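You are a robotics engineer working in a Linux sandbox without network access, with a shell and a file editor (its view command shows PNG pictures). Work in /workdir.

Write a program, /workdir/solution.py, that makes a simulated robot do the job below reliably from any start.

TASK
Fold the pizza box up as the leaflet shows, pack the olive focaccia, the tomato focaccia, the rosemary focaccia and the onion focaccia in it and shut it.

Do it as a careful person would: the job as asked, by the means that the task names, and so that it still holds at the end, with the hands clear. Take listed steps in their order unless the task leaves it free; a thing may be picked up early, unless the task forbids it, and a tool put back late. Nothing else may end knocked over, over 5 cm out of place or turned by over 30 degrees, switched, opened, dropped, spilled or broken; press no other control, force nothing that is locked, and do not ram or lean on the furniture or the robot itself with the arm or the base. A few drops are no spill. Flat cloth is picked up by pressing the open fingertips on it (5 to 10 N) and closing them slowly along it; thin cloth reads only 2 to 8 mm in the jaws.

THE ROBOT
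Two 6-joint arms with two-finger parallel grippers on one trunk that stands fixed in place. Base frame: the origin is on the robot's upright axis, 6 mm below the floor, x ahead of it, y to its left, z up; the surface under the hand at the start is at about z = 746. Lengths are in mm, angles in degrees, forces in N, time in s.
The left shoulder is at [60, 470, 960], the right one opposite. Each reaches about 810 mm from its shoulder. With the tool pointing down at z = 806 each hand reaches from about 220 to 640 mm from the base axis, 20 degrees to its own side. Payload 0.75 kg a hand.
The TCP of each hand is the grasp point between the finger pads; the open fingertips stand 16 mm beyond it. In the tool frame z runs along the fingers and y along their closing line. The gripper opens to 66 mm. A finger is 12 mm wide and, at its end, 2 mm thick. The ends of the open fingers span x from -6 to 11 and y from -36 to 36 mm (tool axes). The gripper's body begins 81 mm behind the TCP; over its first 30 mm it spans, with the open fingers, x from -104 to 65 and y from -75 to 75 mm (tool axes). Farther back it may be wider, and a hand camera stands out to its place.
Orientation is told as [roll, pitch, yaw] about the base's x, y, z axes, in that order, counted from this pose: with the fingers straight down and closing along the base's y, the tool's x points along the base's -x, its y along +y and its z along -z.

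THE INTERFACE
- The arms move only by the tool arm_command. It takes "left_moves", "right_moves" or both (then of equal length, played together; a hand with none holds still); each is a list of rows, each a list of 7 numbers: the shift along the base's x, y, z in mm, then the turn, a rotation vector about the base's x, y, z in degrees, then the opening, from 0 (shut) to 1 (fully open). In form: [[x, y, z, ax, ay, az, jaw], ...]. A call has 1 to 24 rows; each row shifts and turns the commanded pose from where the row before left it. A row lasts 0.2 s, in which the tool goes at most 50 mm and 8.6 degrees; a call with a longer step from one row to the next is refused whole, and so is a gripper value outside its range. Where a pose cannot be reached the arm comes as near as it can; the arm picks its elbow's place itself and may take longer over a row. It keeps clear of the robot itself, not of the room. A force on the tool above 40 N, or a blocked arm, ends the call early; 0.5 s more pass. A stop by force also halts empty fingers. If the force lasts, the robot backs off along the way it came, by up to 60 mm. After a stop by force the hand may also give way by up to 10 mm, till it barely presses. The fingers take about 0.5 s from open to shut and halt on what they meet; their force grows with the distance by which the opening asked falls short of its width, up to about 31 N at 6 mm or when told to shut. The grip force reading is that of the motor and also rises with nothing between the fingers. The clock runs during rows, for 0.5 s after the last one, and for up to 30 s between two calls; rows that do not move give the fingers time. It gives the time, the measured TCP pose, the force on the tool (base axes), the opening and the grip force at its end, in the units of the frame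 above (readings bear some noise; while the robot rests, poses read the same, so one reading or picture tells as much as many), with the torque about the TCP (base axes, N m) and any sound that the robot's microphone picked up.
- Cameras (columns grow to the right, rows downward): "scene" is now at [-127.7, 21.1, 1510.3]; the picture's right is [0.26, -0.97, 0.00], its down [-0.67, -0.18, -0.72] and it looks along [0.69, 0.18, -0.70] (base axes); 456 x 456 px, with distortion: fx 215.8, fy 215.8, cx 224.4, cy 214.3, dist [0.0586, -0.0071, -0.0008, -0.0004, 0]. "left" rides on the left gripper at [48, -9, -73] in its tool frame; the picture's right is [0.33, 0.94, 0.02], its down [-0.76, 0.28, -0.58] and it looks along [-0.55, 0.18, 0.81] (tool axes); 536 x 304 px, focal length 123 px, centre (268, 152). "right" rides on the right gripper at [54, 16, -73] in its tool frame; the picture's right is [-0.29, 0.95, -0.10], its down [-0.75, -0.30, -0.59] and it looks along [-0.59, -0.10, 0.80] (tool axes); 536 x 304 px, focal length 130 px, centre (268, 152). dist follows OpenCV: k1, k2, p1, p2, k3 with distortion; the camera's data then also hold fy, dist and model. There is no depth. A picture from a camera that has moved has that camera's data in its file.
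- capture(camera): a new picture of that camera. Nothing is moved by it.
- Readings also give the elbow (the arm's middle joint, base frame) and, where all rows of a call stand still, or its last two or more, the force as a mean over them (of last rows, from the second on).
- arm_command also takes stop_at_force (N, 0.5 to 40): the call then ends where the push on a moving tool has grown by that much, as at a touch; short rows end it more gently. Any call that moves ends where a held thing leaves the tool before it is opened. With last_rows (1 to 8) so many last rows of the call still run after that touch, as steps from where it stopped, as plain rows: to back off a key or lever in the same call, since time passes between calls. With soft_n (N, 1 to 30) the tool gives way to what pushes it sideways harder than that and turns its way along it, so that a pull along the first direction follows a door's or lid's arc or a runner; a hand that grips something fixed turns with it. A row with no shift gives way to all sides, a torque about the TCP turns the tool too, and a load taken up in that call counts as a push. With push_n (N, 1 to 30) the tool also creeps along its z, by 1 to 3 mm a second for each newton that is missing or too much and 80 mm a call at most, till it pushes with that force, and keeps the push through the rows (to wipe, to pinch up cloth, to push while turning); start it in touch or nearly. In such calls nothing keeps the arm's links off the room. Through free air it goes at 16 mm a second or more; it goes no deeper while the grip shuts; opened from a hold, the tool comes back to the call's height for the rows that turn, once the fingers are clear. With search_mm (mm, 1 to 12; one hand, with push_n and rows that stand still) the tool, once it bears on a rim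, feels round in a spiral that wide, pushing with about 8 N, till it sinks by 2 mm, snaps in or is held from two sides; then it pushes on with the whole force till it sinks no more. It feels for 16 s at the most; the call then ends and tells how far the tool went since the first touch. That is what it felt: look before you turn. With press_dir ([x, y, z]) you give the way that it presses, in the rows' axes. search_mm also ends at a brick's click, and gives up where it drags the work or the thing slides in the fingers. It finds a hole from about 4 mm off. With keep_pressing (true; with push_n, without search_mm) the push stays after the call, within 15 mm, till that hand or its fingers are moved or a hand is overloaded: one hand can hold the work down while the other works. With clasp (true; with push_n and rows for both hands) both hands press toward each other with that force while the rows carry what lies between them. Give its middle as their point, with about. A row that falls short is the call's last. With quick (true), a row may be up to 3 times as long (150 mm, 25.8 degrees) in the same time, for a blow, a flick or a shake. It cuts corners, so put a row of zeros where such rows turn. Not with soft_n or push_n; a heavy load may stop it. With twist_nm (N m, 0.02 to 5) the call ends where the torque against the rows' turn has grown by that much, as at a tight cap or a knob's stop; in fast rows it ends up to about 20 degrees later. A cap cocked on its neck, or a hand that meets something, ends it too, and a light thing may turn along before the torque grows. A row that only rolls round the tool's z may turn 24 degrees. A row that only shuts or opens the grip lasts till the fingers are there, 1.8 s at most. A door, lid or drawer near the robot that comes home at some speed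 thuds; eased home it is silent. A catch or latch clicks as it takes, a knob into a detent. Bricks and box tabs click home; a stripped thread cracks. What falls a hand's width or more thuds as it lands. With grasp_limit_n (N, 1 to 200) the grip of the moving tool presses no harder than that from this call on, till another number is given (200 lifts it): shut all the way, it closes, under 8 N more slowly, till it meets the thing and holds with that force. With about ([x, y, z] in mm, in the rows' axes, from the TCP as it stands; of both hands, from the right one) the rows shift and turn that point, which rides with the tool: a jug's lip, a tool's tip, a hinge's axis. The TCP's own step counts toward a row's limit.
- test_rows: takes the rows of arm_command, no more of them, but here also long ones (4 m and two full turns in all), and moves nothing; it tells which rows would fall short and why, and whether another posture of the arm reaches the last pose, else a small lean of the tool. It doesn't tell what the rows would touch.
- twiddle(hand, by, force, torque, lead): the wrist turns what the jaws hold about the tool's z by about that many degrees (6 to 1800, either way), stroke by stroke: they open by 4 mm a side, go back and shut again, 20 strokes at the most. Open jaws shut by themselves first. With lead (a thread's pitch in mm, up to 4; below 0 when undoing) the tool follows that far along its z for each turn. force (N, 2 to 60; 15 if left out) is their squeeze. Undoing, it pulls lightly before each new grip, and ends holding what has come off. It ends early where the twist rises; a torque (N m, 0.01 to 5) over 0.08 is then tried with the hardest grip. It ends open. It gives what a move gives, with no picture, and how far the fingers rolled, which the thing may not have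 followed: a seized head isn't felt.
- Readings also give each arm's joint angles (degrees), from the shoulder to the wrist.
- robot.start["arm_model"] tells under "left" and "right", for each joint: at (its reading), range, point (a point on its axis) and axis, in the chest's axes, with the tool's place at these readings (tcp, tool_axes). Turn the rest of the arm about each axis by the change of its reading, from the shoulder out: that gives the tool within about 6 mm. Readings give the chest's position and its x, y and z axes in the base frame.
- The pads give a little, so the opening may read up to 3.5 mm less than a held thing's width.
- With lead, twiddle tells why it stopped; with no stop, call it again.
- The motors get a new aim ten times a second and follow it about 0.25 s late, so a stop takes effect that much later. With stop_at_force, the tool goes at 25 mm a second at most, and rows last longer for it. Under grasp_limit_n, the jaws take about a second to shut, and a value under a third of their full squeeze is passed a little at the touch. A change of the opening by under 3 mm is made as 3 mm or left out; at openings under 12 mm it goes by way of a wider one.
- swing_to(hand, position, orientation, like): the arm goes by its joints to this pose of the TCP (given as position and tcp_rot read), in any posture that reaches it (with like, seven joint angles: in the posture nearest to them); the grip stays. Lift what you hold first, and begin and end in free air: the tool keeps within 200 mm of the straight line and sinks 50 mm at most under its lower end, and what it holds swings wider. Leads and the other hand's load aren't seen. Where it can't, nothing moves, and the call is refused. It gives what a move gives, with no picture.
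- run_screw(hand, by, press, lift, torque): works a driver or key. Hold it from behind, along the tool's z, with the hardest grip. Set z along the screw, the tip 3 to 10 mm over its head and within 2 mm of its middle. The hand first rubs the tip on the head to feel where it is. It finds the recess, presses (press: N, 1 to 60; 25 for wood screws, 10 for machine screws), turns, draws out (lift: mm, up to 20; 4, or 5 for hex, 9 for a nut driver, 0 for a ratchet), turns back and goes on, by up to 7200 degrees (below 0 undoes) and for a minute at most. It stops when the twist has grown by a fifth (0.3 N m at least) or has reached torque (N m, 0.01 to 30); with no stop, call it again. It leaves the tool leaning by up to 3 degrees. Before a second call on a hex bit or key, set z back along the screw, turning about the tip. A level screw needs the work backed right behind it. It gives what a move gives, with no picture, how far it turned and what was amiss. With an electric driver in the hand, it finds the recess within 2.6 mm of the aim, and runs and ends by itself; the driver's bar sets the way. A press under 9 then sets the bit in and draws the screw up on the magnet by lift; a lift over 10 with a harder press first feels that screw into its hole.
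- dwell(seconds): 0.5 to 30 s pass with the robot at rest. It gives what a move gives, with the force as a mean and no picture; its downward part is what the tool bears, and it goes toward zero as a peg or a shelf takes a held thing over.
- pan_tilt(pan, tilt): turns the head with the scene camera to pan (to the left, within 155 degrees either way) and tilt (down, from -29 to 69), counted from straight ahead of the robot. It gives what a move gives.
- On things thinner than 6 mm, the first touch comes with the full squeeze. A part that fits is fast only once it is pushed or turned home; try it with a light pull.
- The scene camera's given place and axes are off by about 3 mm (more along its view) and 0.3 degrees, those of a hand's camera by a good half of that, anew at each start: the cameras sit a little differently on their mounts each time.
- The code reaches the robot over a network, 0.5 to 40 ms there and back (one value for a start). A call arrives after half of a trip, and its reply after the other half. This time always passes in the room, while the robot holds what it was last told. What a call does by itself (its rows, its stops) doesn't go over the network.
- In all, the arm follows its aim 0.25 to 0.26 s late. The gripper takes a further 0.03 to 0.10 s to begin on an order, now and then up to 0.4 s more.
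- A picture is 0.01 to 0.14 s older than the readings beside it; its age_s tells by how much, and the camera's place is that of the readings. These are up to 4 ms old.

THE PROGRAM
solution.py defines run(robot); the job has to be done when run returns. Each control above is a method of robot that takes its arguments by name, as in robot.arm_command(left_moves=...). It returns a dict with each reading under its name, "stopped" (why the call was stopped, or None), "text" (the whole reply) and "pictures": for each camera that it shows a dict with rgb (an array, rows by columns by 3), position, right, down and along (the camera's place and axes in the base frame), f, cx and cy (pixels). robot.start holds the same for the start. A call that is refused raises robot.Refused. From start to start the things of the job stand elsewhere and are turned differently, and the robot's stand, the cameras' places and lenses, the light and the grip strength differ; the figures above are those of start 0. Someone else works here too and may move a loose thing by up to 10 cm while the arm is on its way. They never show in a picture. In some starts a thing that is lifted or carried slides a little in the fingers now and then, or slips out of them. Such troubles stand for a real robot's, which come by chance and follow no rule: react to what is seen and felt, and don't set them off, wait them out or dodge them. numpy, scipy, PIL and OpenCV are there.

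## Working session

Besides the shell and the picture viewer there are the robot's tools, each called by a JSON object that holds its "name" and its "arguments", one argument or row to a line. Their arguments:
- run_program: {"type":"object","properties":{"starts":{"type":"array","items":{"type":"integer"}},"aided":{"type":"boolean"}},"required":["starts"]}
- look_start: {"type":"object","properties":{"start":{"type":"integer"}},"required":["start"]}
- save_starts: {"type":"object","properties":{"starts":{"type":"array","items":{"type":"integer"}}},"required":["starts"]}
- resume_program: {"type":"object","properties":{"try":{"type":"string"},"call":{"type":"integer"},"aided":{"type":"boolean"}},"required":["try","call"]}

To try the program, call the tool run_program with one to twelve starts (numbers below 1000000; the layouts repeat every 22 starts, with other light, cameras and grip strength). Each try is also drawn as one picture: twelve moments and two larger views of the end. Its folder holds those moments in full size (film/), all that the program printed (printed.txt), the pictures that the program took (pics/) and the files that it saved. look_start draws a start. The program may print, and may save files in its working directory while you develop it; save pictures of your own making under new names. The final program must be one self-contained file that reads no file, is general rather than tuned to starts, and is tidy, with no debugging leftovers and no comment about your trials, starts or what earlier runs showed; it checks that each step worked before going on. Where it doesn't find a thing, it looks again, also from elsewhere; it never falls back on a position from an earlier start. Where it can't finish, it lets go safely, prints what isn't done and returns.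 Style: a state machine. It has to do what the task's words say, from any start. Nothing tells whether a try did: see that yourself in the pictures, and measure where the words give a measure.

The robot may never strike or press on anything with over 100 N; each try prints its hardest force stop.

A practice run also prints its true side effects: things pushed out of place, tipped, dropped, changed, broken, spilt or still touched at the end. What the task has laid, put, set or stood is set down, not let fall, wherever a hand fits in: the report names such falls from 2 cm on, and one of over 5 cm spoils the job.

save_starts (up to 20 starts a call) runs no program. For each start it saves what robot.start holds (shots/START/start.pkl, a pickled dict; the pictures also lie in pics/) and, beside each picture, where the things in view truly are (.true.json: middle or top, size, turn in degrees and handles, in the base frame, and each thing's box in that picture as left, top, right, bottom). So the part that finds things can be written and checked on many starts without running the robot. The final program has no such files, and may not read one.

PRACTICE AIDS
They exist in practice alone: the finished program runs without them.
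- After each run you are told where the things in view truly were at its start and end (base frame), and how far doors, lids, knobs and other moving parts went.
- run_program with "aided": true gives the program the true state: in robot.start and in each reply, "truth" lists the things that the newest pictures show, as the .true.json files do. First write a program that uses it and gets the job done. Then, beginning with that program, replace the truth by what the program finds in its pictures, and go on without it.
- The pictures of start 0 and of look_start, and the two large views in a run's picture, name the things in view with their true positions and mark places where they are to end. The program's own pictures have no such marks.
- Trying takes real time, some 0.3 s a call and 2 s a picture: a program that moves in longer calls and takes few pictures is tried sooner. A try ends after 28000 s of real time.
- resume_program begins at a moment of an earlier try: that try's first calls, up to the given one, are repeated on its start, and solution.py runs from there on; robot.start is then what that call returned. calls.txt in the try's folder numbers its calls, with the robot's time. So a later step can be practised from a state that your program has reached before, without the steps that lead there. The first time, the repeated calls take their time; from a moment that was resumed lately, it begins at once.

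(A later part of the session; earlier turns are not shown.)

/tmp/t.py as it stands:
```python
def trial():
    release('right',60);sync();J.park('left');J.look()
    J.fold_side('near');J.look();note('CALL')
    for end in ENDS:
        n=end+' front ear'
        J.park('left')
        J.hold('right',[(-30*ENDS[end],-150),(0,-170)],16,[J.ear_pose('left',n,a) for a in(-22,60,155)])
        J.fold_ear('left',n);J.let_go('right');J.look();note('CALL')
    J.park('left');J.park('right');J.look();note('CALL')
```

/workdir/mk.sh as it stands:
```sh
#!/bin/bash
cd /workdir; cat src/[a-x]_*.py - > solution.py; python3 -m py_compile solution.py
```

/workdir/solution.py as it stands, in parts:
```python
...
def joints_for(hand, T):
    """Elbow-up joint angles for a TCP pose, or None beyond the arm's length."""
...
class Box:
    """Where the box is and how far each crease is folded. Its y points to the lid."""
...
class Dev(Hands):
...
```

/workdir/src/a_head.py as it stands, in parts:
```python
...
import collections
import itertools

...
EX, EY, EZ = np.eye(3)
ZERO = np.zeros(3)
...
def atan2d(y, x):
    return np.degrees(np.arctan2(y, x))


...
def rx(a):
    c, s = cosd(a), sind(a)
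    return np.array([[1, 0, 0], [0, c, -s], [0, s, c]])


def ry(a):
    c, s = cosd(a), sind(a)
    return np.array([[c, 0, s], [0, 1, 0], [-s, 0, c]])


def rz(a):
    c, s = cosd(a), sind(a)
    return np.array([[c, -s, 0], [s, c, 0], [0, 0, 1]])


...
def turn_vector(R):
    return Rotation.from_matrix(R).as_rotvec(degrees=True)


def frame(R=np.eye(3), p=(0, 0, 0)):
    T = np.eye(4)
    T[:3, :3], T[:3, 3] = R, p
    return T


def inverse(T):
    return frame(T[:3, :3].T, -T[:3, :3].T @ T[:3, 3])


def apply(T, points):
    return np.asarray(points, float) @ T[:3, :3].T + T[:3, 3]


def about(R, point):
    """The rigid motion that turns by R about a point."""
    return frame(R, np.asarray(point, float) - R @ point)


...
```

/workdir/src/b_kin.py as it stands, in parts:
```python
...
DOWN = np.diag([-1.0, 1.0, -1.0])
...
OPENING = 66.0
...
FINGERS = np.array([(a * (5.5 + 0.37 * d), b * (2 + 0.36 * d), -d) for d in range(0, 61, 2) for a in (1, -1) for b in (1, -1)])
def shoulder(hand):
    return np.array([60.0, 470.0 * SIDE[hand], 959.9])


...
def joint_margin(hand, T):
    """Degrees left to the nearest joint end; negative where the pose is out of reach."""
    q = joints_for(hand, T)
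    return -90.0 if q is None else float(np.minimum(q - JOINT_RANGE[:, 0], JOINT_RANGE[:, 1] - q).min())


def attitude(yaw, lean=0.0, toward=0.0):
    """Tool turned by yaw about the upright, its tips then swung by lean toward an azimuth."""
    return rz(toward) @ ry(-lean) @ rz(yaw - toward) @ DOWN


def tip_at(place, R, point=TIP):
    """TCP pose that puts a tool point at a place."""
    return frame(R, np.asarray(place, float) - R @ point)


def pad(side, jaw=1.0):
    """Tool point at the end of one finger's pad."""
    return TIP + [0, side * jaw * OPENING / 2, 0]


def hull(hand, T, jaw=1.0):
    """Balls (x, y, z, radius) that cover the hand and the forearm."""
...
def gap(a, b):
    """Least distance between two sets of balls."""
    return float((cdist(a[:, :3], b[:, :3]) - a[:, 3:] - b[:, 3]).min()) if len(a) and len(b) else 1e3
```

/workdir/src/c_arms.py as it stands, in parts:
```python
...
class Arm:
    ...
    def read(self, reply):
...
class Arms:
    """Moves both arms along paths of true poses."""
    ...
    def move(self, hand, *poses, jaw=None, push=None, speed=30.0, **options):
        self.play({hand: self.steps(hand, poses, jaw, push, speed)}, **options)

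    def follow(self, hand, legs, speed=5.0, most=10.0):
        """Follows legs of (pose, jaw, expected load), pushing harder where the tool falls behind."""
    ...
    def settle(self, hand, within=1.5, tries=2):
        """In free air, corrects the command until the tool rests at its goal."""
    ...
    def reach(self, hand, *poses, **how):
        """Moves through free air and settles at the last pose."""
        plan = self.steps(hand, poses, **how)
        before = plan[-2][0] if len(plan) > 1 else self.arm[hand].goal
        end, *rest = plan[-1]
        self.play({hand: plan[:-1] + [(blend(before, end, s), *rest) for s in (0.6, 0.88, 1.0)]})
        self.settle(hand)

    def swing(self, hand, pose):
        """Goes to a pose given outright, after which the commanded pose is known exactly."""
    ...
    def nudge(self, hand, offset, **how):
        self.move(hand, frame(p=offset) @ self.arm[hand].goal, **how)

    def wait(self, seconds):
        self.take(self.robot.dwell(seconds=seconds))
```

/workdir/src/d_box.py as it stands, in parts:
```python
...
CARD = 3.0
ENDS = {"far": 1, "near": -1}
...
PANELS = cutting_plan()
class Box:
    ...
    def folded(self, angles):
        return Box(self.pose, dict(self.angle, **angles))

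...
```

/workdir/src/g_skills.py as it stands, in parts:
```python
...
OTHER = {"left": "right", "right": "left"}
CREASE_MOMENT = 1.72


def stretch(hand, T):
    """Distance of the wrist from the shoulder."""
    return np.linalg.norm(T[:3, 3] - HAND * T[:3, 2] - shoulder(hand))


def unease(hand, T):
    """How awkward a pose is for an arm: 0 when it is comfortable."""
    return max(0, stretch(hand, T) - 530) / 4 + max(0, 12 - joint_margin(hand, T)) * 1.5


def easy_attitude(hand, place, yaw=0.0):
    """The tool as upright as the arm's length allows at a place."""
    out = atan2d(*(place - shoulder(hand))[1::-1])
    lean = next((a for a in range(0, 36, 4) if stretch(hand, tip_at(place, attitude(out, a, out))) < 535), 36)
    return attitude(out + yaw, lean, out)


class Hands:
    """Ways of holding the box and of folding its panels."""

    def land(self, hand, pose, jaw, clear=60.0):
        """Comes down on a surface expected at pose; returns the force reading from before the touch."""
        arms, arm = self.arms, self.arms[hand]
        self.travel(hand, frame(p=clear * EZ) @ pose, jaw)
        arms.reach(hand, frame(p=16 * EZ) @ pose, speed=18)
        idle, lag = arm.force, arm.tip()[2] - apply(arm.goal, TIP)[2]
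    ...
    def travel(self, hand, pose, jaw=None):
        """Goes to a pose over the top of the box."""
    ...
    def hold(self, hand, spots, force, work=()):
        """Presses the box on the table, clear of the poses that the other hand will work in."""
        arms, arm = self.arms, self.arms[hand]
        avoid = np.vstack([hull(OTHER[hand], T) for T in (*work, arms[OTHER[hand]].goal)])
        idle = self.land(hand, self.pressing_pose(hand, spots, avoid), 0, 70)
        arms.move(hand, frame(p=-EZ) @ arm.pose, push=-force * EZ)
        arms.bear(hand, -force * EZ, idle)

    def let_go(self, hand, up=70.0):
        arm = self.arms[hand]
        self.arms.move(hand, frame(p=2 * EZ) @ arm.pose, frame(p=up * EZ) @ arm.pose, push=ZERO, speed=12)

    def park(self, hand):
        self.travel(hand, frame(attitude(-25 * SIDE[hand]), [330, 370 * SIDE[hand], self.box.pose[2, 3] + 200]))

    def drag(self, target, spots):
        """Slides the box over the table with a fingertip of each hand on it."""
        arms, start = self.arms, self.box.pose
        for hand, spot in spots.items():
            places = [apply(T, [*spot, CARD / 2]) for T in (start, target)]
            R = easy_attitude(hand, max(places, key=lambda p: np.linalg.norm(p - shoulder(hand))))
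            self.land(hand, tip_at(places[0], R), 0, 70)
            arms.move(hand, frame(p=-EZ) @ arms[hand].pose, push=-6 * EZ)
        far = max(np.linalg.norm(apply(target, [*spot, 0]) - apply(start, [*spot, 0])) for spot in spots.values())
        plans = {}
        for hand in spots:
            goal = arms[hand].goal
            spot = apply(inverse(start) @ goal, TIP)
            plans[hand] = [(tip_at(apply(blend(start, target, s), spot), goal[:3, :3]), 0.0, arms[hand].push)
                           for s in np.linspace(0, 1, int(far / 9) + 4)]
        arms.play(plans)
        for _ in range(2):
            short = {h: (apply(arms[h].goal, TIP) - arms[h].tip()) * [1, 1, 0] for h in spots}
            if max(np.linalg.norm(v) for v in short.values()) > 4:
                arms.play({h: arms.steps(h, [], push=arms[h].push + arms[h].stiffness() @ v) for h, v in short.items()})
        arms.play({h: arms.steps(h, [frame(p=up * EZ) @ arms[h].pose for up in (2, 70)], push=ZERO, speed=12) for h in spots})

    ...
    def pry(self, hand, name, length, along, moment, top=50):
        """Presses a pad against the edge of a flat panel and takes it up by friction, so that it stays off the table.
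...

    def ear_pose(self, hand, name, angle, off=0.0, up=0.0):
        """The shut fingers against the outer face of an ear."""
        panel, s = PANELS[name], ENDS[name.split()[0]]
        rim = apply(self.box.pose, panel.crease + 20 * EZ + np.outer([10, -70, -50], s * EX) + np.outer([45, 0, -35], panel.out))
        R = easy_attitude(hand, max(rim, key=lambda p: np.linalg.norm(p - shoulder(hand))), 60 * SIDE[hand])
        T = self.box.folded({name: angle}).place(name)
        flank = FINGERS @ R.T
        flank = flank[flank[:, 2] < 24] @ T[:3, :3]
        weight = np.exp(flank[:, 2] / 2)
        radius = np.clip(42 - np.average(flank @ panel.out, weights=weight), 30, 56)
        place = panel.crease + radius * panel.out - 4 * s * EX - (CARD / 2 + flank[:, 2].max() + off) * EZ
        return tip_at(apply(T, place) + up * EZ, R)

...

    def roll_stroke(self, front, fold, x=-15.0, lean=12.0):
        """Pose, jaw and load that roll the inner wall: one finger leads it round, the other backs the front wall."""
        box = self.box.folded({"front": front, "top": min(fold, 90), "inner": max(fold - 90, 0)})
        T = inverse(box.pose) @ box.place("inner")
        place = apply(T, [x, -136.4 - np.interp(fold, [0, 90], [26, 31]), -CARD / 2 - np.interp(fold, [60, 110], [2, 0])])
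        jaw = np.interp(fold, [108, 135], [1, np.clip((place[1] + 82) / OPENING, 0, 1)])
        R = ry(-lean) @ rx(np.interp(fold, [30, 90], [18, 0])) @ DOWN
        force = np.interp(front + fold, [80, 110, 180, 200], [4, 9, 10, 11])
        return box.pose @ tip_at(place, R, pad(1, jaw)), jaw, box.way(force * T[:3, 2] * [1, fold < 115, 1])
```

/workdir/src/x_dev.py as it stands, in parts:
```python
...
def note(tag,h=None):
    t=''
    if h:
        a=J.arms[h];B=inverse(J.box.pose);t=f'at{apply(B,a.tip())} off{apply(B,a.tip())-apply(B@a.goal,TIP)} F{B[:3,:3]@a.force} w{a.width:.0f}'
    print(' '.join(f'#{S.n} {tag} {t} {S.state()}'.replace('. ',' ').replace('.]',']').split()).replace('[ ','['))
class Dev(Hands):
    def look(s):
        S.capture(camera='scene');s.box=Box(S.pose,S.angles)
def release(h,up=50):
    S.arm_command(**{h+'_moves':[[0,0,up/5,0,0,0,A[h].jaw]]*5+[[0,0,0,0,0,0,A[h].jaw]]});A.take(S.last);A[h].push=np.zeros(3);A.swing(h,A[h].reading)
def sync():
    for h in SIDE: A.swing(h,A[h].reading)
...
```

{"name": "resume_program", "arguments": {
  "try": "032_start20",
  "call": 96,
  "aided": true
}}

```text
start 20: the program crashed; ended at 210 s after 37 calls; force stops 0; side effects: focaccia box is still touched; picture: runs/034_start20/film.png
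truly, at the start (base frame, mm): pizza box middle [388.0, 48.0, 737.0], turned -1.0 degrees; olive focaccia middle [294.0, -323.0, 758.0], turned -96.0 degrees; pizza box inside top [388.0, 49.0, 738.0], turned -1.0 degrees; tomato focaccia middle [346.0, -236.0, 758.0], turned -102.0 degrees; rosemary focaccia middle [368.0, -342.0, 758.0], turned 90.0 degrees; onion focaccia middle [452.0, -270.0, 758.0], turned -172.0 degrees; pizza box front wall middle [386.0, -58.0, 737.0], turned to -0.0 degrees (shut 90.0, open 0.0); pizza box wall top middle [385.0, -86.0, 737.0], turned to -0.0 degrees (shut 90.0, open 0.0); pizza box left side middle [262.0, 50.0, 737.0], turned to 0.0 degrees (shut 90.0, open 0.0); pizza box left front ear middle [260.0, -57.0, 737.0], turned to -0.0 degrees (shut 90.0, open 0.0); pizza box inner wall middle [385.0, -112.0, 737.0], turned to -0.0 degrees (shut 90.0, open 0.0); pizza box back wall middle [390.0, 153.0, 737.0], turned to -0.0 degrees (shut 90.0, open 0.0); pizza box right side middle [513.0, 45.0, 737.0], turned to 0.0 degrees (shut 90.0, open 0.0); pizza box right front ear middle [511.0, -62.0, 737.0], turned to -0.0 degrees (shut 90.0, open 0.0); serving board middle [365.0, -292.0, 742.0], turned -119.0 degrees; pizza box left back ear middle [264.0, 155.0, 737.0], turned to 0.0 degrees (shut 90.0, open 0.0)
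truly, at the end (base frame, mm): pizza box middle [388.0, 93.0, 737.0], turned -1.0 degrees; olive focaccia middle [294.0, -323.0, 758.0], turned -96.0 degrees; pizza box inside top [388.0, 94.0, 738.0], turned -1.0 degrees; tomato focaccia middle [346.0, -236.0, 758.0], turned -102.0 degrees; rosemary focaccia middle [368.0, -342.0, 758.0], turned 90.0 degrees; onion focaccia middle [452.0, -270.0, 758.0], turned -172.0 degrees; pizza box left front ear middle [277.0, -13.0, 760.0], turned to 0.0 degrees (shut 90.0, open 0.0); pizza box back wall middle [389.0, 198.0, 737.0], turned to 0.0 degrees (shut 90.0, open 0.0); pizza box right side middle [494.0, 91.0, 760.0], turned to 77.5 degrees (shut 90.0, open 0.0); pizza box left side middle [279.0, 94.0, 760.0], turned to 71.4 degrees (shut 90.0, open 0.0); pizza box left back ear middle [280.0, 199.0, 760.0], turned to 0.0 degrees (shut 90.0, open 0.0); pizza box right back ear middle [499.0, 196.0, 759.0], turned to -7.1 degrees (shut 90.0, open 0.0); pizza box front wall middle [386.0, -13.0, 737.0], turned to -0.0 degrees (shut 90.0, open 0.0); pizza box inner wall middle [386.0, -67.0, 737.0], turned to -0.0 degrees (shut 90.0, open 0.0); pizza box lid middle [391.0, 299.0, 737.0], turned to -0.0 degrees (shut 90.0, open 0.0); pizza box left lid wing middle [275.0, 304.0, 737.0], turned to 0.0 degrees (shut 90.0, open 0.0)
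truly, parts that move: pizza box front wall turns from 90 (shut) to 0 (open) degrees: -0 at the start, -0 to 0.1 on the way, -0 at the end; pizza box wall top turns from 90 (shut) to 0 (open) degrees: -0 at the start, -0 to 0.1 on the way, 0.1 at the end; pizza box left side turns from 90 (shut) to 0 (open) degrees: 0 at the start, 0 to 71.5 on the way, 71.4 at the end; pizza box left front ear turns from 90 (shut) to 0 (open) degrees: -0 at the start, -0 to -0 on the way, 0 at the end; pizza box inner wall turns from 90 (shut) to 0 (open) degrees: -0 at the start, -0 to -0 on the way, -0 at the end; pizza box back wall turns from 90 (shut) to 0 (open) degrees: -0 at the start, -0 to -0 on the way, 0 at the end; pizza box right side turns from 90 (shut) to 0 (open) degrees: 0 at the start, 0 to 85.1 on the way, 77.5 at the end; pizza box right front ear turns from 90 (shut) to 0 (open) degrees: -0 at the start, -7.1 to 149.2 on the way, 85.7 at the end
#18 CALL [387 94]y-1 fbe=-7 ffe=-7 fs=82 ns=72
#24 hold at[0 33 3] off[0 1 0] F[-0 1 20] w0 [388 93]y-1
#33 ear at[80 -39 22] off[1 -0 -0] F[-2 -2 1] w0 [388 93]y-1 ffe=149 fs=78
#35 CALL [388 93]y-1 ffe=86
   !! 37 right hand out of reach, approached as far as the arm can row 3 (row 3: the arm would meet the robot's body; short by 4.0 mm and 0.0 degrees)
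Traceback (most recent call last):
  File "solution.py", line 704, in run
    try: trial()
         ~~~~~^^
  File "solution.py", line 711, in trial
    J.fold_ear('right',end+' front ear');J.look();note('CALL')
    ~~~~~~~~~~^^^^^^^^^^^^^^^^^^^^^^^^^^
  File "solution.py", line 635, in fold_ear
    self.arms.reach(hand, self.ear_pose(hand, name, start, 18), speed=15)
    ~~~~~~~~~~~~~~~^^^^^^^^^^^^^^^^^^^^^^^^^^^^^^^^^^^^^^^^^^^^^^^^^^^^^^
  File "solution.py", line 350, in reach
    self.play({hand: plan[:-1] + [(blend(before, end, s), *rest) for s in (0.6, 0.88, 1.0)]})
    ~~~~~~~~~^^^^^^^^^^^^^^^^^^^^^^^^^^^^^^^^^^^^^^^^^^^^^^^^^^^^^^^^^^^^^^^^^^^^^^^^^^^^^^^^
  File "solution.py", line 313, in play
    raise Trouble(reply["stopped"] or short[0])
<run_path>.Trouble: right hand out of reach, approached as far as the arm can: row 3 (row 3: the arm would meet the robot's body; short by 4.0 mm and 0.0 degrees)
```

```bash
cd /workdir; ./mk.sh <<'E'
def trial():
    def ok(h,T):
        C=A[h].command;U=frame(p=[60,0,0])@T;rows=[]
        for W in(U,T):
            rows.append([*map(float,W[:3,3]-C[:3,3]),*map(float,turn_vector(W[:3,:3]@C[:3,:3].T)),0]);C=W
        t=S.test_rows(**{h+'_moves':rows})['text'];return 'body' not in t,t
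    A.swing('left',frame(attitude(0),[350,380,950]));A.swing('right',frame(attitude(0),[350,-480,950]))
    for R,nm in((attitude(0),'y0'),(attitude(90,35,180),'lean')):
      for y in(20,150,280,400):
        out=[]
        for z in(740,770,800,830,860,900):
            a,b=60,320
            for i in range(6):
                m=(a+b)/2
                if ok('left',tip_at([m,y,z],R))[0]: b=m
                else: a=m
            out.append(round(b))
        print(nm,y,out)
E
```

```text
(no output)
```

{"name": "run_program", "arguments": {
  "starts": [20],
  "aided": true
}}

```text
start 20: the program ran to its end; ended at 4 s after 291 calls; force stops 0; side effects: none; picture: runs/035_start20/film.png
truly, at the start (base frame, mm): pizza box middle [388.0, 48.0, 737.0], turned -1.0 degrees; olive focaccia middle [294.0, -323.0, 758.0], turned -96.0 degrees; pizza box inside top [388.0, 49.0, 738.0], turned -1.0 degrees; tomato focaccia middle [346.0, -236.0, 758.0], turned -102.0 degrees; rosemary focaccia middle [368.0, -342.0, 758.0], turned 90.0 degrees; onion focaccia middle [452.0, -270.0, 758.0], turned -172.0 degrees; pizza box front wall middle [386.0, -58.0, 737.0], turned to -0.0 degrees (shut 90.0, open 0.0); pizza box wall top middle [385.0, -86.0, 737.0], turned to -0.0 degrees (shut 90.0, open 0.0); pizza box left side middle [262.0, 50.0, 737.0], turned to 0.0 degrees (shut 90.0, open 0.0); pizza box left front ear middle [260.0, -57.0, 737.0], turned to -0.0 degrees (shut 90.0, open 0.0); pizza box inner wall middle [385.0, -112.0, 737.0], turned to -0.0 degrees (shut 90.0, open 0.0); pizza box back wall middle [390.0, 153.0, 737.0], turned to -0.0 degrees (shut 90.0, open 0.0); pizza box right side middle [513.0, 45.0, 737.0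], turned to 0.0 degrees (shut 90.0, open 0.0); pizza box right front ear middle [511.0, -62.0, 737.0], turned to -0.0 degrees (shut 90.0, open 0.0); serving board middle [365.0, -292.0, 742.0], turned -119.0 degrees; pizza box left back ear middle [264.0, 155.0, 737.0], turned to 0.0 degrees (shut 90.0, open 0.0)
truly, at the end (base frame, mm): pizza box middle [388.0, 48.0, 737.0], turned -1.0 degrees; olive focaccia middle [294.0, -323.0, 758.0], turned -96.0 degrees; pizza box inside top [388.0, 49.0, 738.0], turned -1.0 degrees; tomato focaccia middle [346.0, -236.0, 758.0], turned -102.0 degrees; rosemary focaccia middle [368.0, -342.0, 758.0], turned 90.0 degrees; onion focaccia middle [452.0, -270.0, 758.0], turned -172.0 degrees; pizza box lid flap middle [394.0, 350.0, 737.0], turned to 0.0 degrees (shut 90.0, open 0.0); pizza box lid middle [392.0, 254.0, 737.0], turned to 0.0 degrees (shut 90.0, open 0.0); pizza box left lid wing middle [276.0, 259.0, 737.0], turned to 0.0 degrees (shut 90.0, open 0.0); serving board middle [365.0, -292.0, 742.0], turned -119.0 degrees; pizza box right lid wing middle [507.0, 255.0, 737.0], turned to 0.0 degrees (shut 90.0, open 0.0); pizza box back wall middle [390.0, 153.0, 737.0], turned to -0.0 degrees (shut 90.0, open 0.0); pizza box left back ear middle [264.0, 155.0, 737.0], turned to 0.0 degrees (shut 90.0, open 0.0); pizza box right back ear middle [515.0, 150.0, 737.0], turned to 0.0 degrees (shut 90.0, open 0.0); pizza box left side middle [262.0, 50.0, 737.0], turned to 0.0 degrees (shut 90.0, open 0.0); pizza box inner wall middle [385.0, -112.0, 737.0], turned to -0.0 degrees (shut 90.0, open 0.0)
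truly, parts that move: pizza box front wall turns from 90 (shut) to 0 (open) degrees: -0 at the start, -0 to -0 on the way, -0 at the end; pizza box wall top turns from 90 (shut) to 0 (open) degrees: -0 at the start, -0 to -0 on the way, -0 at the end; pizza box left side turns from 90 (shut) to 0 (open) degrees: 0 at the start, 0 to 0 on the way, 0 at the end; pizza box left front ear turns from 90 (shut) to 0 (open) degrees: -0 at the start, -0 to -0 on the way, -0 at the end; pizza box inner wall turns from 90 (shut) to 0 (open) degrees: -0 at the start, -0 to -0 on the way, -0 at the end; pizza box back wall turns from 90 (shut) to 0 (open) degrees: -0 at the start, -0 to -0 on the way, -0 at the end; pizza box right side turns from 90 (shut) to 0 (open) degrees: 0 at the start, 0 to 0 on the way, 0 at the end; pizza box right front ear turns from 90 (shut) to 0 (open) degrees: -0 at the start, -0 to -0 on the way, -0 at the end
y0 20 [239, 202, 190, 186, 64, 64]
y0 150 [239, 202, 190, 186, 64, 64]
y0 280 [239, 206, 190, 186, 64, 64]
y0 400 [239, 202, 194, 186, 178, 162]
lean 20 [202, 206, 206, 149, 64, 64]
lean 150 [202, 206, 206, 149, 64, 64]
lean 280 [202, 206, 206, 149, 64, 64]
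lean 400 [202, 206, 206, 186, 178, 121]
```

```bash
cd /workdir; python3 - <<'E'
s=open('src/g_skills.py').read()
i=s.index("def unease(");j=s.index("class Hands:")
s=s[:i]+'''def unease(hand, T, jaw=1.0):
    """How awkward a pose is for an arm: 0 when it is comfortable and clear of the robot's body."""
    x, _, z, r = hull(hand, T, jaw).T
    body = np.maximum(x - r - BODY_FRONT, z - r - BODY_TOP).min()
    return max(0, stretch(hand, T) - 530) / 4 + 1.5 * max(0, 12 - joint_margin(hand, T)) + 2 * max(0, 12 - body)


def attitudes(hand, place):
    """Ways for a tool to point down at a place, each with a small cost for being unusual."""
    out = atan2d(*(place - shoulder(hand))[1::-1])
    leans = [(0, 0)] + list(itertools.product((10, 19, 27, 35), (-35, 0, 35)))
    return [(attitude(out + yaw, lean, out + toward), lean / 8 + abs(yaw) / 60 + abs(toward) / 20)
            for yaw in range(-120, 121, 40) for lean, toward in leans]


def easy_attitude(hand, places):
    """The most comfortable attitude that serves the shut fingertips at all the places."""
    return min(attitudes(hand, np.mean(places, axis=0)),
               key=lambda option: option[1] + max(unease(hand, tip_at(p, option[0]), 0) for p in places))[0]


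'''+s[j:]
s=s.replace('''                out = atan2d(*(place - shoulder(hand))[1::-1])
                for yaw, lean, toward in itertools.product(range(-135, 136, 45), (0, 12, 24, 34), (-35, 0, 35)):
                    T = tip_at(place, attitude(out + yaw, lean, out + toward))
                    balls = hull(hand, T, 0)
                    yield (unease(hand, T) + max(0, 35 - gap(balls, avoid)) + 2 * max(0, 14 - gap(balls, walls))
                           + 3 * rank + lean / 8 + abs(yaw) / 60 + abs(toward) / 20), T
''','''                for R, cost in attitudes(hand, place):
                    T = tip_at(place, R)
                    balls = hull(hand, T, 0)
                    crowding = max(0, 35 - gap(balls, avoid)) + 2 * max(0, 14 - gap(balls, walls))
                    yield unease(hand, T, 0) + crowding + cost + 3 * rank, T
''')
s=s.replace('''            R = easy_attitude(hand, max(places, key=lambda p: np.linalg.norm(p - shoulder(hand))))
            self.land(hand, tip_at(places[0], R), 0, 70)''','''            self.land(hand, tip_at(places[0], easy_attitude(hand, places)), 0, 70)''')
i=s.index("    def ear_pose(");j=s.index("    def roll_stroke(")
s=s[:i]+'''    def ear_stroke(self, hand, name):
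        """Maps an ear's angle to the pose with the shut fingers against its outer face."""
        panel, s = PANELS[name], ENDS[name.split()[0]]
        rim = s * np.outer([135, 60, 80], EX) + np.outer([123, 88, 45], panel.out) + 20 * EZ
        R = easy_attitude(hand, apply(self.box.pose, rim))

        def pose_at(angle, off=0.0, up=0.0):
            T = self.box.folded({name: angle}).place(name)
            flank = FINGERS @ R.T
            flank = flank[flank[:, 2] < 24] @ T[:3, :3]
            radius = np.clip(42 - np.average(flank @ panel.out, weights=np.exp(flank[:, 2] / 2)), 30, 56)
            place = panel.crease + radius * panel.out - 4 * s * EX - (CARD / 2 + flank[:, 2].max() + off) * EZ
            return tip_at(apply(T, place) + up * EZ, R)

        return pose_at

    def fold_ear(self, hand, name, over=158):
        pose_at, start = self.ear_stroke(hand, name), self.box.angle[name]
        self.travel(hand, pose_at(start, 14, 45), 0)
        self.arms.reach(hand, pose_at(start, 14), speed=15)
        self.arms.move(hand, *map(pose_at, np.linspace(start, over, 12)), speed=7)
        self.arms.settle(hand)
        self.arms.wait(3)
        self.look();note('ear',hand)
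        self.arms.move(hand, *map(pose_at, np.linspace(over, 75, 6)), pose_at(75, 0, 45), speed=10)

'''+s[j:]
s=s.replace("CREASE_MOMENT = 1.72\n","CREASE_MOMENT = 1.72\nBODY_FRONT, BODY_TOP = 178.0, 852.0\n")
open('src/g_skills.py','w').write(s)
E
./mk.sh <<'E'
def trial():
    release('left');sync();J.look()
    work=[J.ear_stroke('right',e+' front ear')(a) for a in(0,60,155) for e in ENDS]+[J.roll_stroke(90,f)[0] for f in(0,90,180)]
    J.hold('left',[(0,35),(-30,40),(0,50)],24,work);note('hold','left')
    J.fold_ear('right','near front ear');J.look();note('CALL')
    c,r=J.pry('right','front',100.2,-15*EX,203*CREASE_MOMENT,65);J.look();note(f'CALL {c} {r}')
    f0=J.box.angle['front'];h='right'
    A.reach(h,frame(p=J.box.way([0,-90,0]))@A[h].goal,frame(p=J.box.way([0,-40,0]))@J.roll_stroke(f0,0)[0])
    way=[(f0,0),(60,0),(88,0),(90,25),(90,55),(90,85),(90,108),(90,125),(90,145),(90,165),(90,180)]
    for w,e in zip(way[1:],A.follow(h,[[J.roll_stroke(*(np.array(a)*(1-s)+s*np.array(b))) for s in(0,.5,1)] for a,b in zip(way,way[1:])])):
        S.capture(camera='left');note(f'{w} {e}',h)
    A.move(h,jaw=0,push=ZERO);J.look();note('CALL',h)
E
```

```text
(no output)
```

{"name": "resume_program", "arguments": {
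  "try": "034_start20",
  "call": 131,
  "aided": true
}}

```text
start 20: the program crashed; ended at 227 s after 15 calls; force stops 0; side effects: focaccia box is still touched; picture: runs/036_start20/film.png
truly, at the start (base frame, mm): pizza box middle [388.0, 48.0, 737.0], turned -1.0 degrees; olive focaccia middle [294.0, -323.0, 758.0], turned -96.0 degrees; pizza box inside top [388.0, 49.0, 738.0], turned -1.0 degrees; tomato focaccia middle [346.0, -236.0, 758.0], turned -102.0 degrees; rosemary focaccia middle [368.0, -342.0, 758.0], turned 90.0 degrees; onion focaccia middle [452.0, -270.0, 758.0], turned -172.0 degrees; pizza box front wall middle [386.0, -58.0, 737.0], turned to -0.0 degrees (shut 90.0, open 0.0); pizza box wall top middle [385.0, -86.0, 737.0], turned to -0.0 degrees (shut 90.0, open 0.0); pizza box left side middle [262.0, 50.0, 737.0], turned to 0.0 degrees (shut 90.0, open 0.0); pizza box left front ear middle [260.0, -57.0, 737.0], turned to -0.0 degrees (shut 90.0, open 0.0); pizza box inner wall middle [385.0, -112.0, 737.0], turned to -0.0 degrees (shut 90.0, open 0.0); pizza box back wall middle [390.0, 153.0, 737.0], turned to -0.0 degrees (shut 90.0, open 0.0); pizza box right side middle [513.0, 45.0, 737.0], turned to 0.0 degrees (shut 90.0, open 0.0); pizza box right front ear middle [511.0, -62.0, 737.0], turned to -0.0 degrees (shut 90.0, open 0.0); serving board middle [365.0, -292.0, 742.0], turned -119.0 degrees; pizza box left back ear middle [264.0, 155.0, 737.0], turned to 0.0 degrees (shut 90.0, open 0.0)
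truly, at the end (base frame, mm): pizza box middle [385.0, 97.0, 737.0], turned -1.0 degrees; olive focaccia middle [294.0, -323.0, 758.0], turned -96.0 degrees; pizza box inside top [385.0, 99.0, 738.0], turned -1.0 degrees; tomato focaccia middle [346.0, -236.0, 758.0], turned -102.0 degrees; rosemary focaccia middle [368.0, -342.0, 758.0], turned 90.0 degrees; pizza box left front ear middle [275.0, -8.0, 760.0], turned to 0.0 degrees (shut 90.0, open 0.0); pizza box back wall middle [387.0, 203.0, 737.0], turned to 0.0 degrees (shut 90.0, open 0.0); pizza box right side middle [492.0, 96.0, 760.0], turned to 77.5 degrees (shut 90.0, open 0.0); pizza box left side middle [276.0, 99.0, 760.0], turned to 71.4 degrees (shut 90.0, open 0.0); pizza box left back ear middle [278.0, 204.0, 760.0], turned to 0.0 degrees (shut 90.0, open 0.0); pizza box right back ear middle [497.0, 201.0, 759.0], turned to -7.1 degrees (shut 90.0, open 0.0); pizza box front wall middle [384.0, -8.0, 737.0], turned to 0.0 degrees (shut 90.0, open 0.0); pizza box wall top middle [383.0, -36.0, 737.0], turned to 0.1 degrees (shut 90.0, open 0.0); pizza box lid middle [388.0, 304.0, 737.0], turned to -0.0 degrees (shut 90.0, open 0.0); pizza box inner wall middle [383.0, -63.0, 737.0], turned to -0.0 degrees (shut 90.0, open 0.0); pizza box left lid wing middle [273.0, 308.0, 737.0], turned to 0.0 degrees (shut 90.0, open 0.0)
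truly, parts that move: pizza box front wall turns from 90 (shut) to 0 (open) degrees: -0 at the start, -0 to 0.1 on the way, 0 at the end; pizza box wall top turns from 90 (shut) to 0 (open) degrees: -0 at the start, -0 to 0.1 on the way, 0.1 at the end; pizza box left side turns from 90 (shut) to 0 (open) degrees: 0 at the start, 0 to 71.5 on the way, 71.4 at the end; pizza box left front ear turns from 90 (shut) to 0 (open) degrees: -0 at the start, -0 to -0 on the way, 0 at the end; pizza box inner wall turns from 90 (shut) to 0 (open) degrees: -0 at the start, -0 to -0 on the way, -0 at the end; pizza box back wall turns from 90 (shut) to 0 (open) degrees: -0 at the start, -0 to -0 on the way, 0 at the end; pizza box right side turns from 90 (shut) to 0 (open) degrees: 0 at the start, 0 to 85.1 on the way, 77.5 at the end; pizza box right front ear turns from 90 (shut) to 0 (open) degrees: -0 at the start, -7.1 to 149.2 on the way, 85.6 at the end
#12 hold at[4 32 3] off[1 -1 1] F[0 -1 22] w0 [385 97]y-1 fbe=-7 ffe=86 fs=78 ns=71
   !! 15 right hand out of reach, approached as far as the arm can row 2 (row 2: the arm would meet the robot's body; short by 6.0 mm and 0.0 degrees)
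Traceback (most recent call last):
  File "solution.py", line 714, in run
    try: trial()
         ~~~~~^^
  File "solution.py", line 720, in trial
    J.fold_ear('right','near front ear');J.look();note('CALL')
    ~~~~~~~~~~^^^^^^^^^^^^^^^^^^^^^^^^^^
  File "solution.py", line 646, in fold_ear
    self.arms.reach(hand, pose_at(start, 14), speed=15)
    ~~~~~~~~~~~~~~~^^^^^^^^^^^^^^^^^^^^^^^^^^^^^^^^^^^^
  File "solution.py", line 350, in reach
    self.play({hand: plan[:-1] + [(blend(before, end, s), *rest) for s in (0.6, 0.88, 1.0)]})
    ~~~~~~~~~^^^^^^^^^^^^^^^^^^^^^^^^^^^^^^^^^^^^^^^^^^^^^^^^^^^^^^^^^^^^^^^^^^^^^^^^^^^^^^^^
  File "solution.py", line 313, in play
    raise Trouble(reply["stopped"] or short[0])
<run_path>.Trouble: right hand out of reach, approached as far as the arm can: row 2 (row 2: the arm would meet the robot's body; short by 6.0 mm and 0.0 degrees)
```

```bash
cd /workdir; python3 - <<'E'
s=open('src/g_skills.py').read()
i=s.index("def easy_attitude(");j=s.index("class Hands:")
s=s[:i]+'''def easy_attitude(hand, place, poses_with):
    """The most comfortable attitude for work with the shut fingertips; poses_with gives that work's poses."""
    return min(attitudes(hand, place), key=lambda option: option[1] + max(unease(hand, T, 0) for T in poses_with(option[0])))[0]


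'''+s[j:]
s=s.replace("2 * max(0, 12 - body)","2 * max(0, 18 - body)")
s=s.replace('''            self.land(hand, tip_at(places[0], easy_attitude(hand, places)), 0, 70)''','''            R = easy_attitude(hand, places[0], lambda R: [tip_at(p, R) for p in places])
            self.land(hand, tip_at(places[0], R), 0, 70)''')
s=s.replace('''        rim = s * np.outer([135, 60, 80], EX) + np.outer([123, 88, 45], panel.out) + 20 * EZ
        R = easy_attitude(hand, apply(self.box.pose, rim))

        def pose_at(angle, off=0.0, up=0.0):''','''
        def pose_at(R, angle, off=0.0, up=0.0):''')
s=s.replace('''        return pose_at

    def fold_ear''','''        best = easy_attitude(hand, apply(self.box.pose, panel.crease),
                             lambda R: [pose_at(R, 0, 14), pose_at(R, 90), pose_at(R, 155)])
        return functools.partial(pose_at, best)

    def fold_ear''')
open('src/g_skills.py','w').write(s)
E
sed -i 's/^import itertools/import functools\nimport itertools/' src/a_head.py
sed -n '/^def trial/,$p' solution.py > /tmp/t.py; ./mk.sh < /tmp/t.py
python3 - <<'E'
exec(open('/workdir/solution.py').read())
J=Dev();J.box=Box(frame(rz(-1),[386,95,737]),{'near side':71,'far side':78})
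f=J.ear_stroke('right','near front ear')
for T in (f(0,14),f(90),f(155)): print(T[:3,3],T[:3,2]*100,T[:3,0]*100,unease('right',T,0),joints_for('right',T))
for w in [(35,0),(88,0),(90,55),(90,90),(90,180)]:
    T=J.roll_stroke(*w)[0];print(w,T[:3,3],unease('right',T),stretch('right',T),joints_for('right',T))
E
```

```text
[236. -22. 758.] [ -7.  32. -95.] [ 84. -50. -23.] 30.099752532825278 [  64.   36.  101.   24.   30. -104.]
[316.   4. 785.] [ -7.  32. -95.] [ 84. -50. -23.] 0.0 [  57.   42.   83.   20.   44. -104.]
[302.  51. 780.] [ -7.  32. -95.] [ 84. -50. -23.] 0.0 [ 61.  48.  71.  17.  47. -97.]
(35, 0) [367. -91. 786.] 0.0 414.92059148653266 [ 50.  31. 105.   6.  23.  44.]
(88, 0) [368. -29. 824.] 0.0 467.18488204360204 [55. 34. 90.  1. 35. 53.]
(90, 55) [368.   6. 819.] 0.0 516.7738569439739 [59. 42. 74. -6. 49. 62.]
(90, 90) [367.  19. 804.] 6.987476039594441 557.9499041583778 [ 62.  52.  57. -12.  66.  67.]
(90, 180) [367.  18. 771.] 6.4440062767381505 555.7760251069526 [ 62.  55.  58. -12.  62.  68.]
```

{"name": "resume_program", "arguments": {
  "try": "034_start20",
  "call": 131,
  "aided": true
}}

```text
start 20: the program crashed; ended at 273 s after 39 calls; force stops 1, the hardest at 43 N; side effects: focaccia box is still touched; focaccia board is still touched; picture: runs/037_start20/film.png
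truly, at the start (base frame, mm): pizza box middle [388.0, 48.0, 737.0], turned -1.0 degrees; olive focaccia middle [294.0, -323.0, 758.0], turned -96.0 degrees; pizza box inside top [388.0, 49.0, 738.0], turned -1.0 degrees; tomato focaccia middle [346.0, -236.0, 758.0], turned -102.0 degrees; rosemary focaccia middle [368.0, -342.0, 758.0], turned 90.0 degrees; onion focaccia middle [452.0, -270.0, 758.0], turned -172.0 degrees; pizza box front wall middle [386.0, -58.0, 737.0], turned to -0.0 degrees (shut 90.0, open 0.0); pizza box wall top middle [385.0, -86.0, 737.0], turned to -0.0 degrees (shut 90.0, open 0.0); pizza box left side middle [262.0, 50.0, 737.0], turned to 0.0 degrees (shut 90.0, open 0.0); pizza box left front ear middle [260.0, -57.0, 737.0], turned to -0.0 degrees (shut 90.0, open 0.0); pizza box inner wall middle [385.0, -112.0, 737.0], turned to -0.0 degrees (shut 90.0, open 0.0); pizza box back wall middle [390.0, 153.0, 737.0], turned to -0.0 degrees (shut 90.0, open 0.0); pizza box right side middle [513.0, 45.0, 737.0], turned to 0.0 degrees (shut 90.0, open 0.0); pizza box right front ear middle [511.0, -62.0, 737.0], turned to -0.0 degrees (shut 90.0, open 0.0); serving board middle [365.0, -292.0, 742.0], turned -119.0 degrees; pizza box left back ear middle [264.0, 155.0, 737.0], turned to 0.0 degrees (shut 90.0, open 0.0)
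truly, at the end (base frame, mm): pizza box middle [384.0, 97.0, 737.0], turned -1.0 degrees; olive focaccia middle [305.0, -291.0, 758.0], turned -102.0 degrees; pizza box inside top [384.0, 99.0, 738.0], turned -1.0 degrees; tomato focaccia middle [364.0, -209.0, 758.0], turned -107.0 degrees; rosemary focaccia middle [376.0, -317.0, 758.0], turned 84.0 degrees; onion focaccia middle [467.0, -252.0, 758.0], turned -178.0 degrees; pizza box back wall middle [386.0, 203.0, 737.0], turned to 0.0 degrees (shut 90.0, open 0.0); pizza box inner wall middle [382.0, -63.0, 738.0], turned to -1.5 degrees (shut 90.0, open 0.0); pizza box wall top middle [382.0, -36.0, 737.0], turned to 2.7 degrees (shut 90.0, open 0.0); pizza box right side middle [491.0, 96.0, 760.0], turned to 77.5 degrees (shut 90.0, open 0.0); pizza box left side middle [273.0, 99.0, 759.0], turned to 66.1 degrees (shut 90.0, open 0.0); pizza box front wall middle [382.0, -8.0, 737.0], turned to 0.0 degrees (shut 90.0, open 0.0); pizza box right back ear middle [496.0, 201.0, 759.0], turned to -7.1 degrees (shut 90.0, open 0.0); serving board middle [378.0, -266.0, 742.0], turned -125.0 degrees; pizza box left front ear middle [298.0, 22.0, 771.0], turned to 93.6 degrees (shut 90.0, open 0.0); pizza box right front ear middle [461.0, 16.0, 767.0], turned to 85.6 degrees (shut 90.0, open 0.0)
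truly, parts that move: pizza box front wall turns from 90 (shut) to 0 (open) degrees: -0 at the start, -0 to 12.6 on the way, 0 at the end; pizza box wall top turns from 90 (shut) to 0 (open) degrees: -0 at the start, -0 to 17.6 on the way, 2.7 at the end; pizza box left side turns from 90 (shut) to 0 (open) degrees: 0 at the start, 0 to 71.4 on the way, 66.1 at the end; pizza box left front ear turns from 90 (shut) to 0 (open) degrees: -0 at the start, -0 to 160.5 on the way, 93.6 at the end; pizza box inner wall turns from 90 (shut) to 0 (open) degrees: -0 at the start, -1.5 to 14.2 on the way, -1.5 at the end; pizza box back wall turns from 90 (shut) to 0 (open) degrees: -0 at the start, -0 to -0 on the way, 0 at the end; pizza box right side turns from 90 (shut) to 0 (open) degrees: 0 at the start, 0 to 77.5 on the way, 77.5 at the end; pizza box right front ear turns from 90 (shut) to 0 (open) degrees: -0 at the start, -0 to 85.7 on the way, 85.6 at the end
#12 hold at[3 33 -0] off[0 0 1] F[-1 2 23] w0 [384 98]y-1 fbe=-7 ffe=86 fs=78 ns=71
#23 ear at[-89 -35 25] off[1 1 -1] F[1 -0 -0] w0 [384 98]y-1 nfe=160 ns=66
#25 CALL [384 98]y-1 nfe=94
#33 pry 10 -0,1 at[-14 -147 23] off[0 0 -1] F[-1 -12 -1] w66 [384 98]y-1 front=5 inner=5 top=5
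#34 pry 26 -3,5 at[-15 -134 53] off[-0 4 2] F[2 -8 1] w66 [384 98]y-1 front=13 inner=14 top=18
#35 pry 46 -12,10 at[-33 -103 76] off[-19 17 0] F[-2 -4 1] w66 [384 98]y-1 front=0 inner=-2 top=3
#36 pry 65 -20,4 at[-32 -79 80] off[-18 10 -6] F[-1 -5 0] w66 [384 98]y-1
#38 CALL [-14 -81 3] 52.093779870923896 [384 98]y-1
   !! 39 stops so far 1, the hardest at 43 N
   !! 39 stopped in row 9 (right hand) the force on the tool passed its limit at 43 N (the readings are from after the stop); the commanded pose is now the measured one
Traceback (most recent call last):
  File "solution.py", line 715, in run
    try: trial()
         ~~~~~^^
  File "solution.py", line 724, in trial
    A.reach(h,frame(p=J.box.way([0,-90,0]))@A[h].goal,frame(p=J.box.way([0,-40,0]))@J.roll_stroke(f0,0)[0])
    ~~~~~~~^^^^^^^^^^^^^^^^^^^^^^^^^^^^^^^^^^^^^^^^^^^^^^^^^^^^^^^^^^^^^^^^^^^^^^^^^^^^^^^^^^^^^^^^^^^^^^^^
  File "solution.py", line 351, in reach
    self.play({hand: plan[:-1] + [(blend(before, end, s), *rest) for s in (0.6, 0.88, 1.0)]})
    ~~~~~~~~~^^^^^^^^^^^^^^^^^^^^^^^^^^^^^^^^^^^^^^^^^^^^^^^^^^^^^^^^^^^^^^^^^^^^^^^^^^^^^^^^
  File "solution.py", line 314, in play
    raise Trouble(reply["stopped"] or short[0])
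<run_path>.Trouble: stopped in row 9 (right hand): the force on the tool passed its limit at 43 N (the readings are from after the stop); the commanded pose is now the measured one
```

```bash
cd /workdir; python3 - <<'E'
s=open('src/g_skills.py').read()
i=s.index("    def roll_stroke(")
s=s[:i]+'''    def tipping_stroke(self, s, angle):
        """Pose, jaw and load of a grip on a side that swings the base up about the front crease."""
        swing = about(rx(angle), PANELS["front"].crease)
        pose = tip_at(apply(swing, [104 * s, 55, 24]), rx(0.6 * angle - 18) @ attitude(90, 6, 90 + 90 * s))
        return self.box.pose @ pose, 0.0, self.box.way(min(4, angle / 4) * swing[:3, 2])

    def crease_front(self, top=55):
        arms = self.arms
        s = min(ENDS.values(), key=lambda s: sum(unease("left", self.tipping_stroke(s, a)[0]) for a in (0, top)))
        self.hold("right", [(0, -99)], 24, [self.tipping_stroke(s, a)[0] for a in (0, top)])
        grip = self.tipping_stroke(s, 0)[0]
        self.travel("left", frame(p=50 * EZ) @ grip, 1)
        arms.reach("left", grip, speed=15)
        arms.move("left", jaw=0, grasp_limit_n=18)
        note('grip','left')
        angles = np.linspace(0, top, 4)
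        for _ in arms.follow("left", [[self.tipping_stroke(s, t) for t in ((a + b) / 2, b)] for a, b in zip(angles, angles[1:])], 8, 4):
            note(_,'left')
        arms.wait(2);self.look();note('top','right')
        arms.move("left", *[self.tipping_stroke(s, a)[0] for a in np.linspace(top, 0.6 * top - 6, 4)], push=ZERO, speed=10)
        self.let_go("right", 30)
        arms.nudge("right", self.box.way([0, -60, 110]))
        arms.move("left", *[self.tipping_stroke(s, a)[0] for a in np.linspace(0.6 * top - 6, 0, 4)], speed=10)
        arms.move("left", jaw=1, grasp_limit_n=200)
        self.let_go("left")

    def raising_stroke(self, angle, x=-15.0, lean=12.0):
        """Pose, jaw and load of the shut fingers that take the front wall up by its edge."""
        T = inverse(self.box.pose) @ self.box.folded({"front": angle}).place("inner")
        place = apply(T, [x, -181.7, -CARD / 2]) - [0, 2, 20]
        return self.box.pose @ tip_at(place, ry(-lean) @ rx(22) @ DOWN), 0.0, self.box.way(4 * T[:3, 2])

    def rolling_stroke(self, fold, x=-15.0, lean=12.0):
        """Pose, jaw and load that roll the inner wall: one finger leads it round, the other backs the front wall."""
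        box = self.box.folded({"front": 90, "top": min(fold, 90), "inner": max(fold - 90, 0)})
        T = inverse(box.pose) @ box.place("inner")
        place = apply(T, [x, -136.4 - np.interp(fold, [0, 90], [26, 31]), -CARD / 2 - np.interp(fold, [60, 110], [2, 0])])
        jaw = np.interp(fold, [20, 80, 108, 135], [0, 1, 1, np.clip((place[1] + 82) / OPENING, 0, 1)])
        R = ry(-lean) @ rx(np.interp(fold, [30, 90], [22, 3])) @ DOWN
        force = np.interp(fold, [0, 20, 90, 110], [5, 9, 10, 11])
        return box.pose @ tip_at(place, R, pad(1, jaw)), jaw, box.way(force * T[:3, 2] * [1, fold < 115, 1])


'''
s=s.replace("class Hands:",'''def legs(stroke, stops):
    """Cuts a stroke at the stops into legs for Arms.follow."""
    return [[stroke(t) for t in ((a + b) / 2, b)] for a, b in zip(stops, stops[1:])]


class Hands:''')
open('src/g_skills.py','w').write(s)
E
./mk.sh <<'E'
def trial():
    release('left');sync();J.look();J.park('left')
    J.crease_front();J.look();note('CALL')
    f0=J.box.angle['front'];h='right'
    if f0<18: return
    J.hold('left',[(0,35),(-30,40),(0,50)],24,[J.rolling_stroke(f)[0] for f in(0,90,180)]);J.look();note('hold','left')
    T=frame(p=J.box.way([0,-14,0]))@J.raising_stroke(f0)[0]
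    J.travel(h,frame(p=50*EZ)@T,0);A.reach(h,T,speed=15)
    for e in A.follow(h,legs(J.raising_stroke,[f0,f0+10,55,80])+legs(J.rolling_stroke,[0,25,55,85,108,125,145,165,180])):
        S.capture(camera='left');note(e,h)
    A.move(h,jaw=0,push=ZERO);J.look();note('CALL',h)
E
```

```text
(no output)
```

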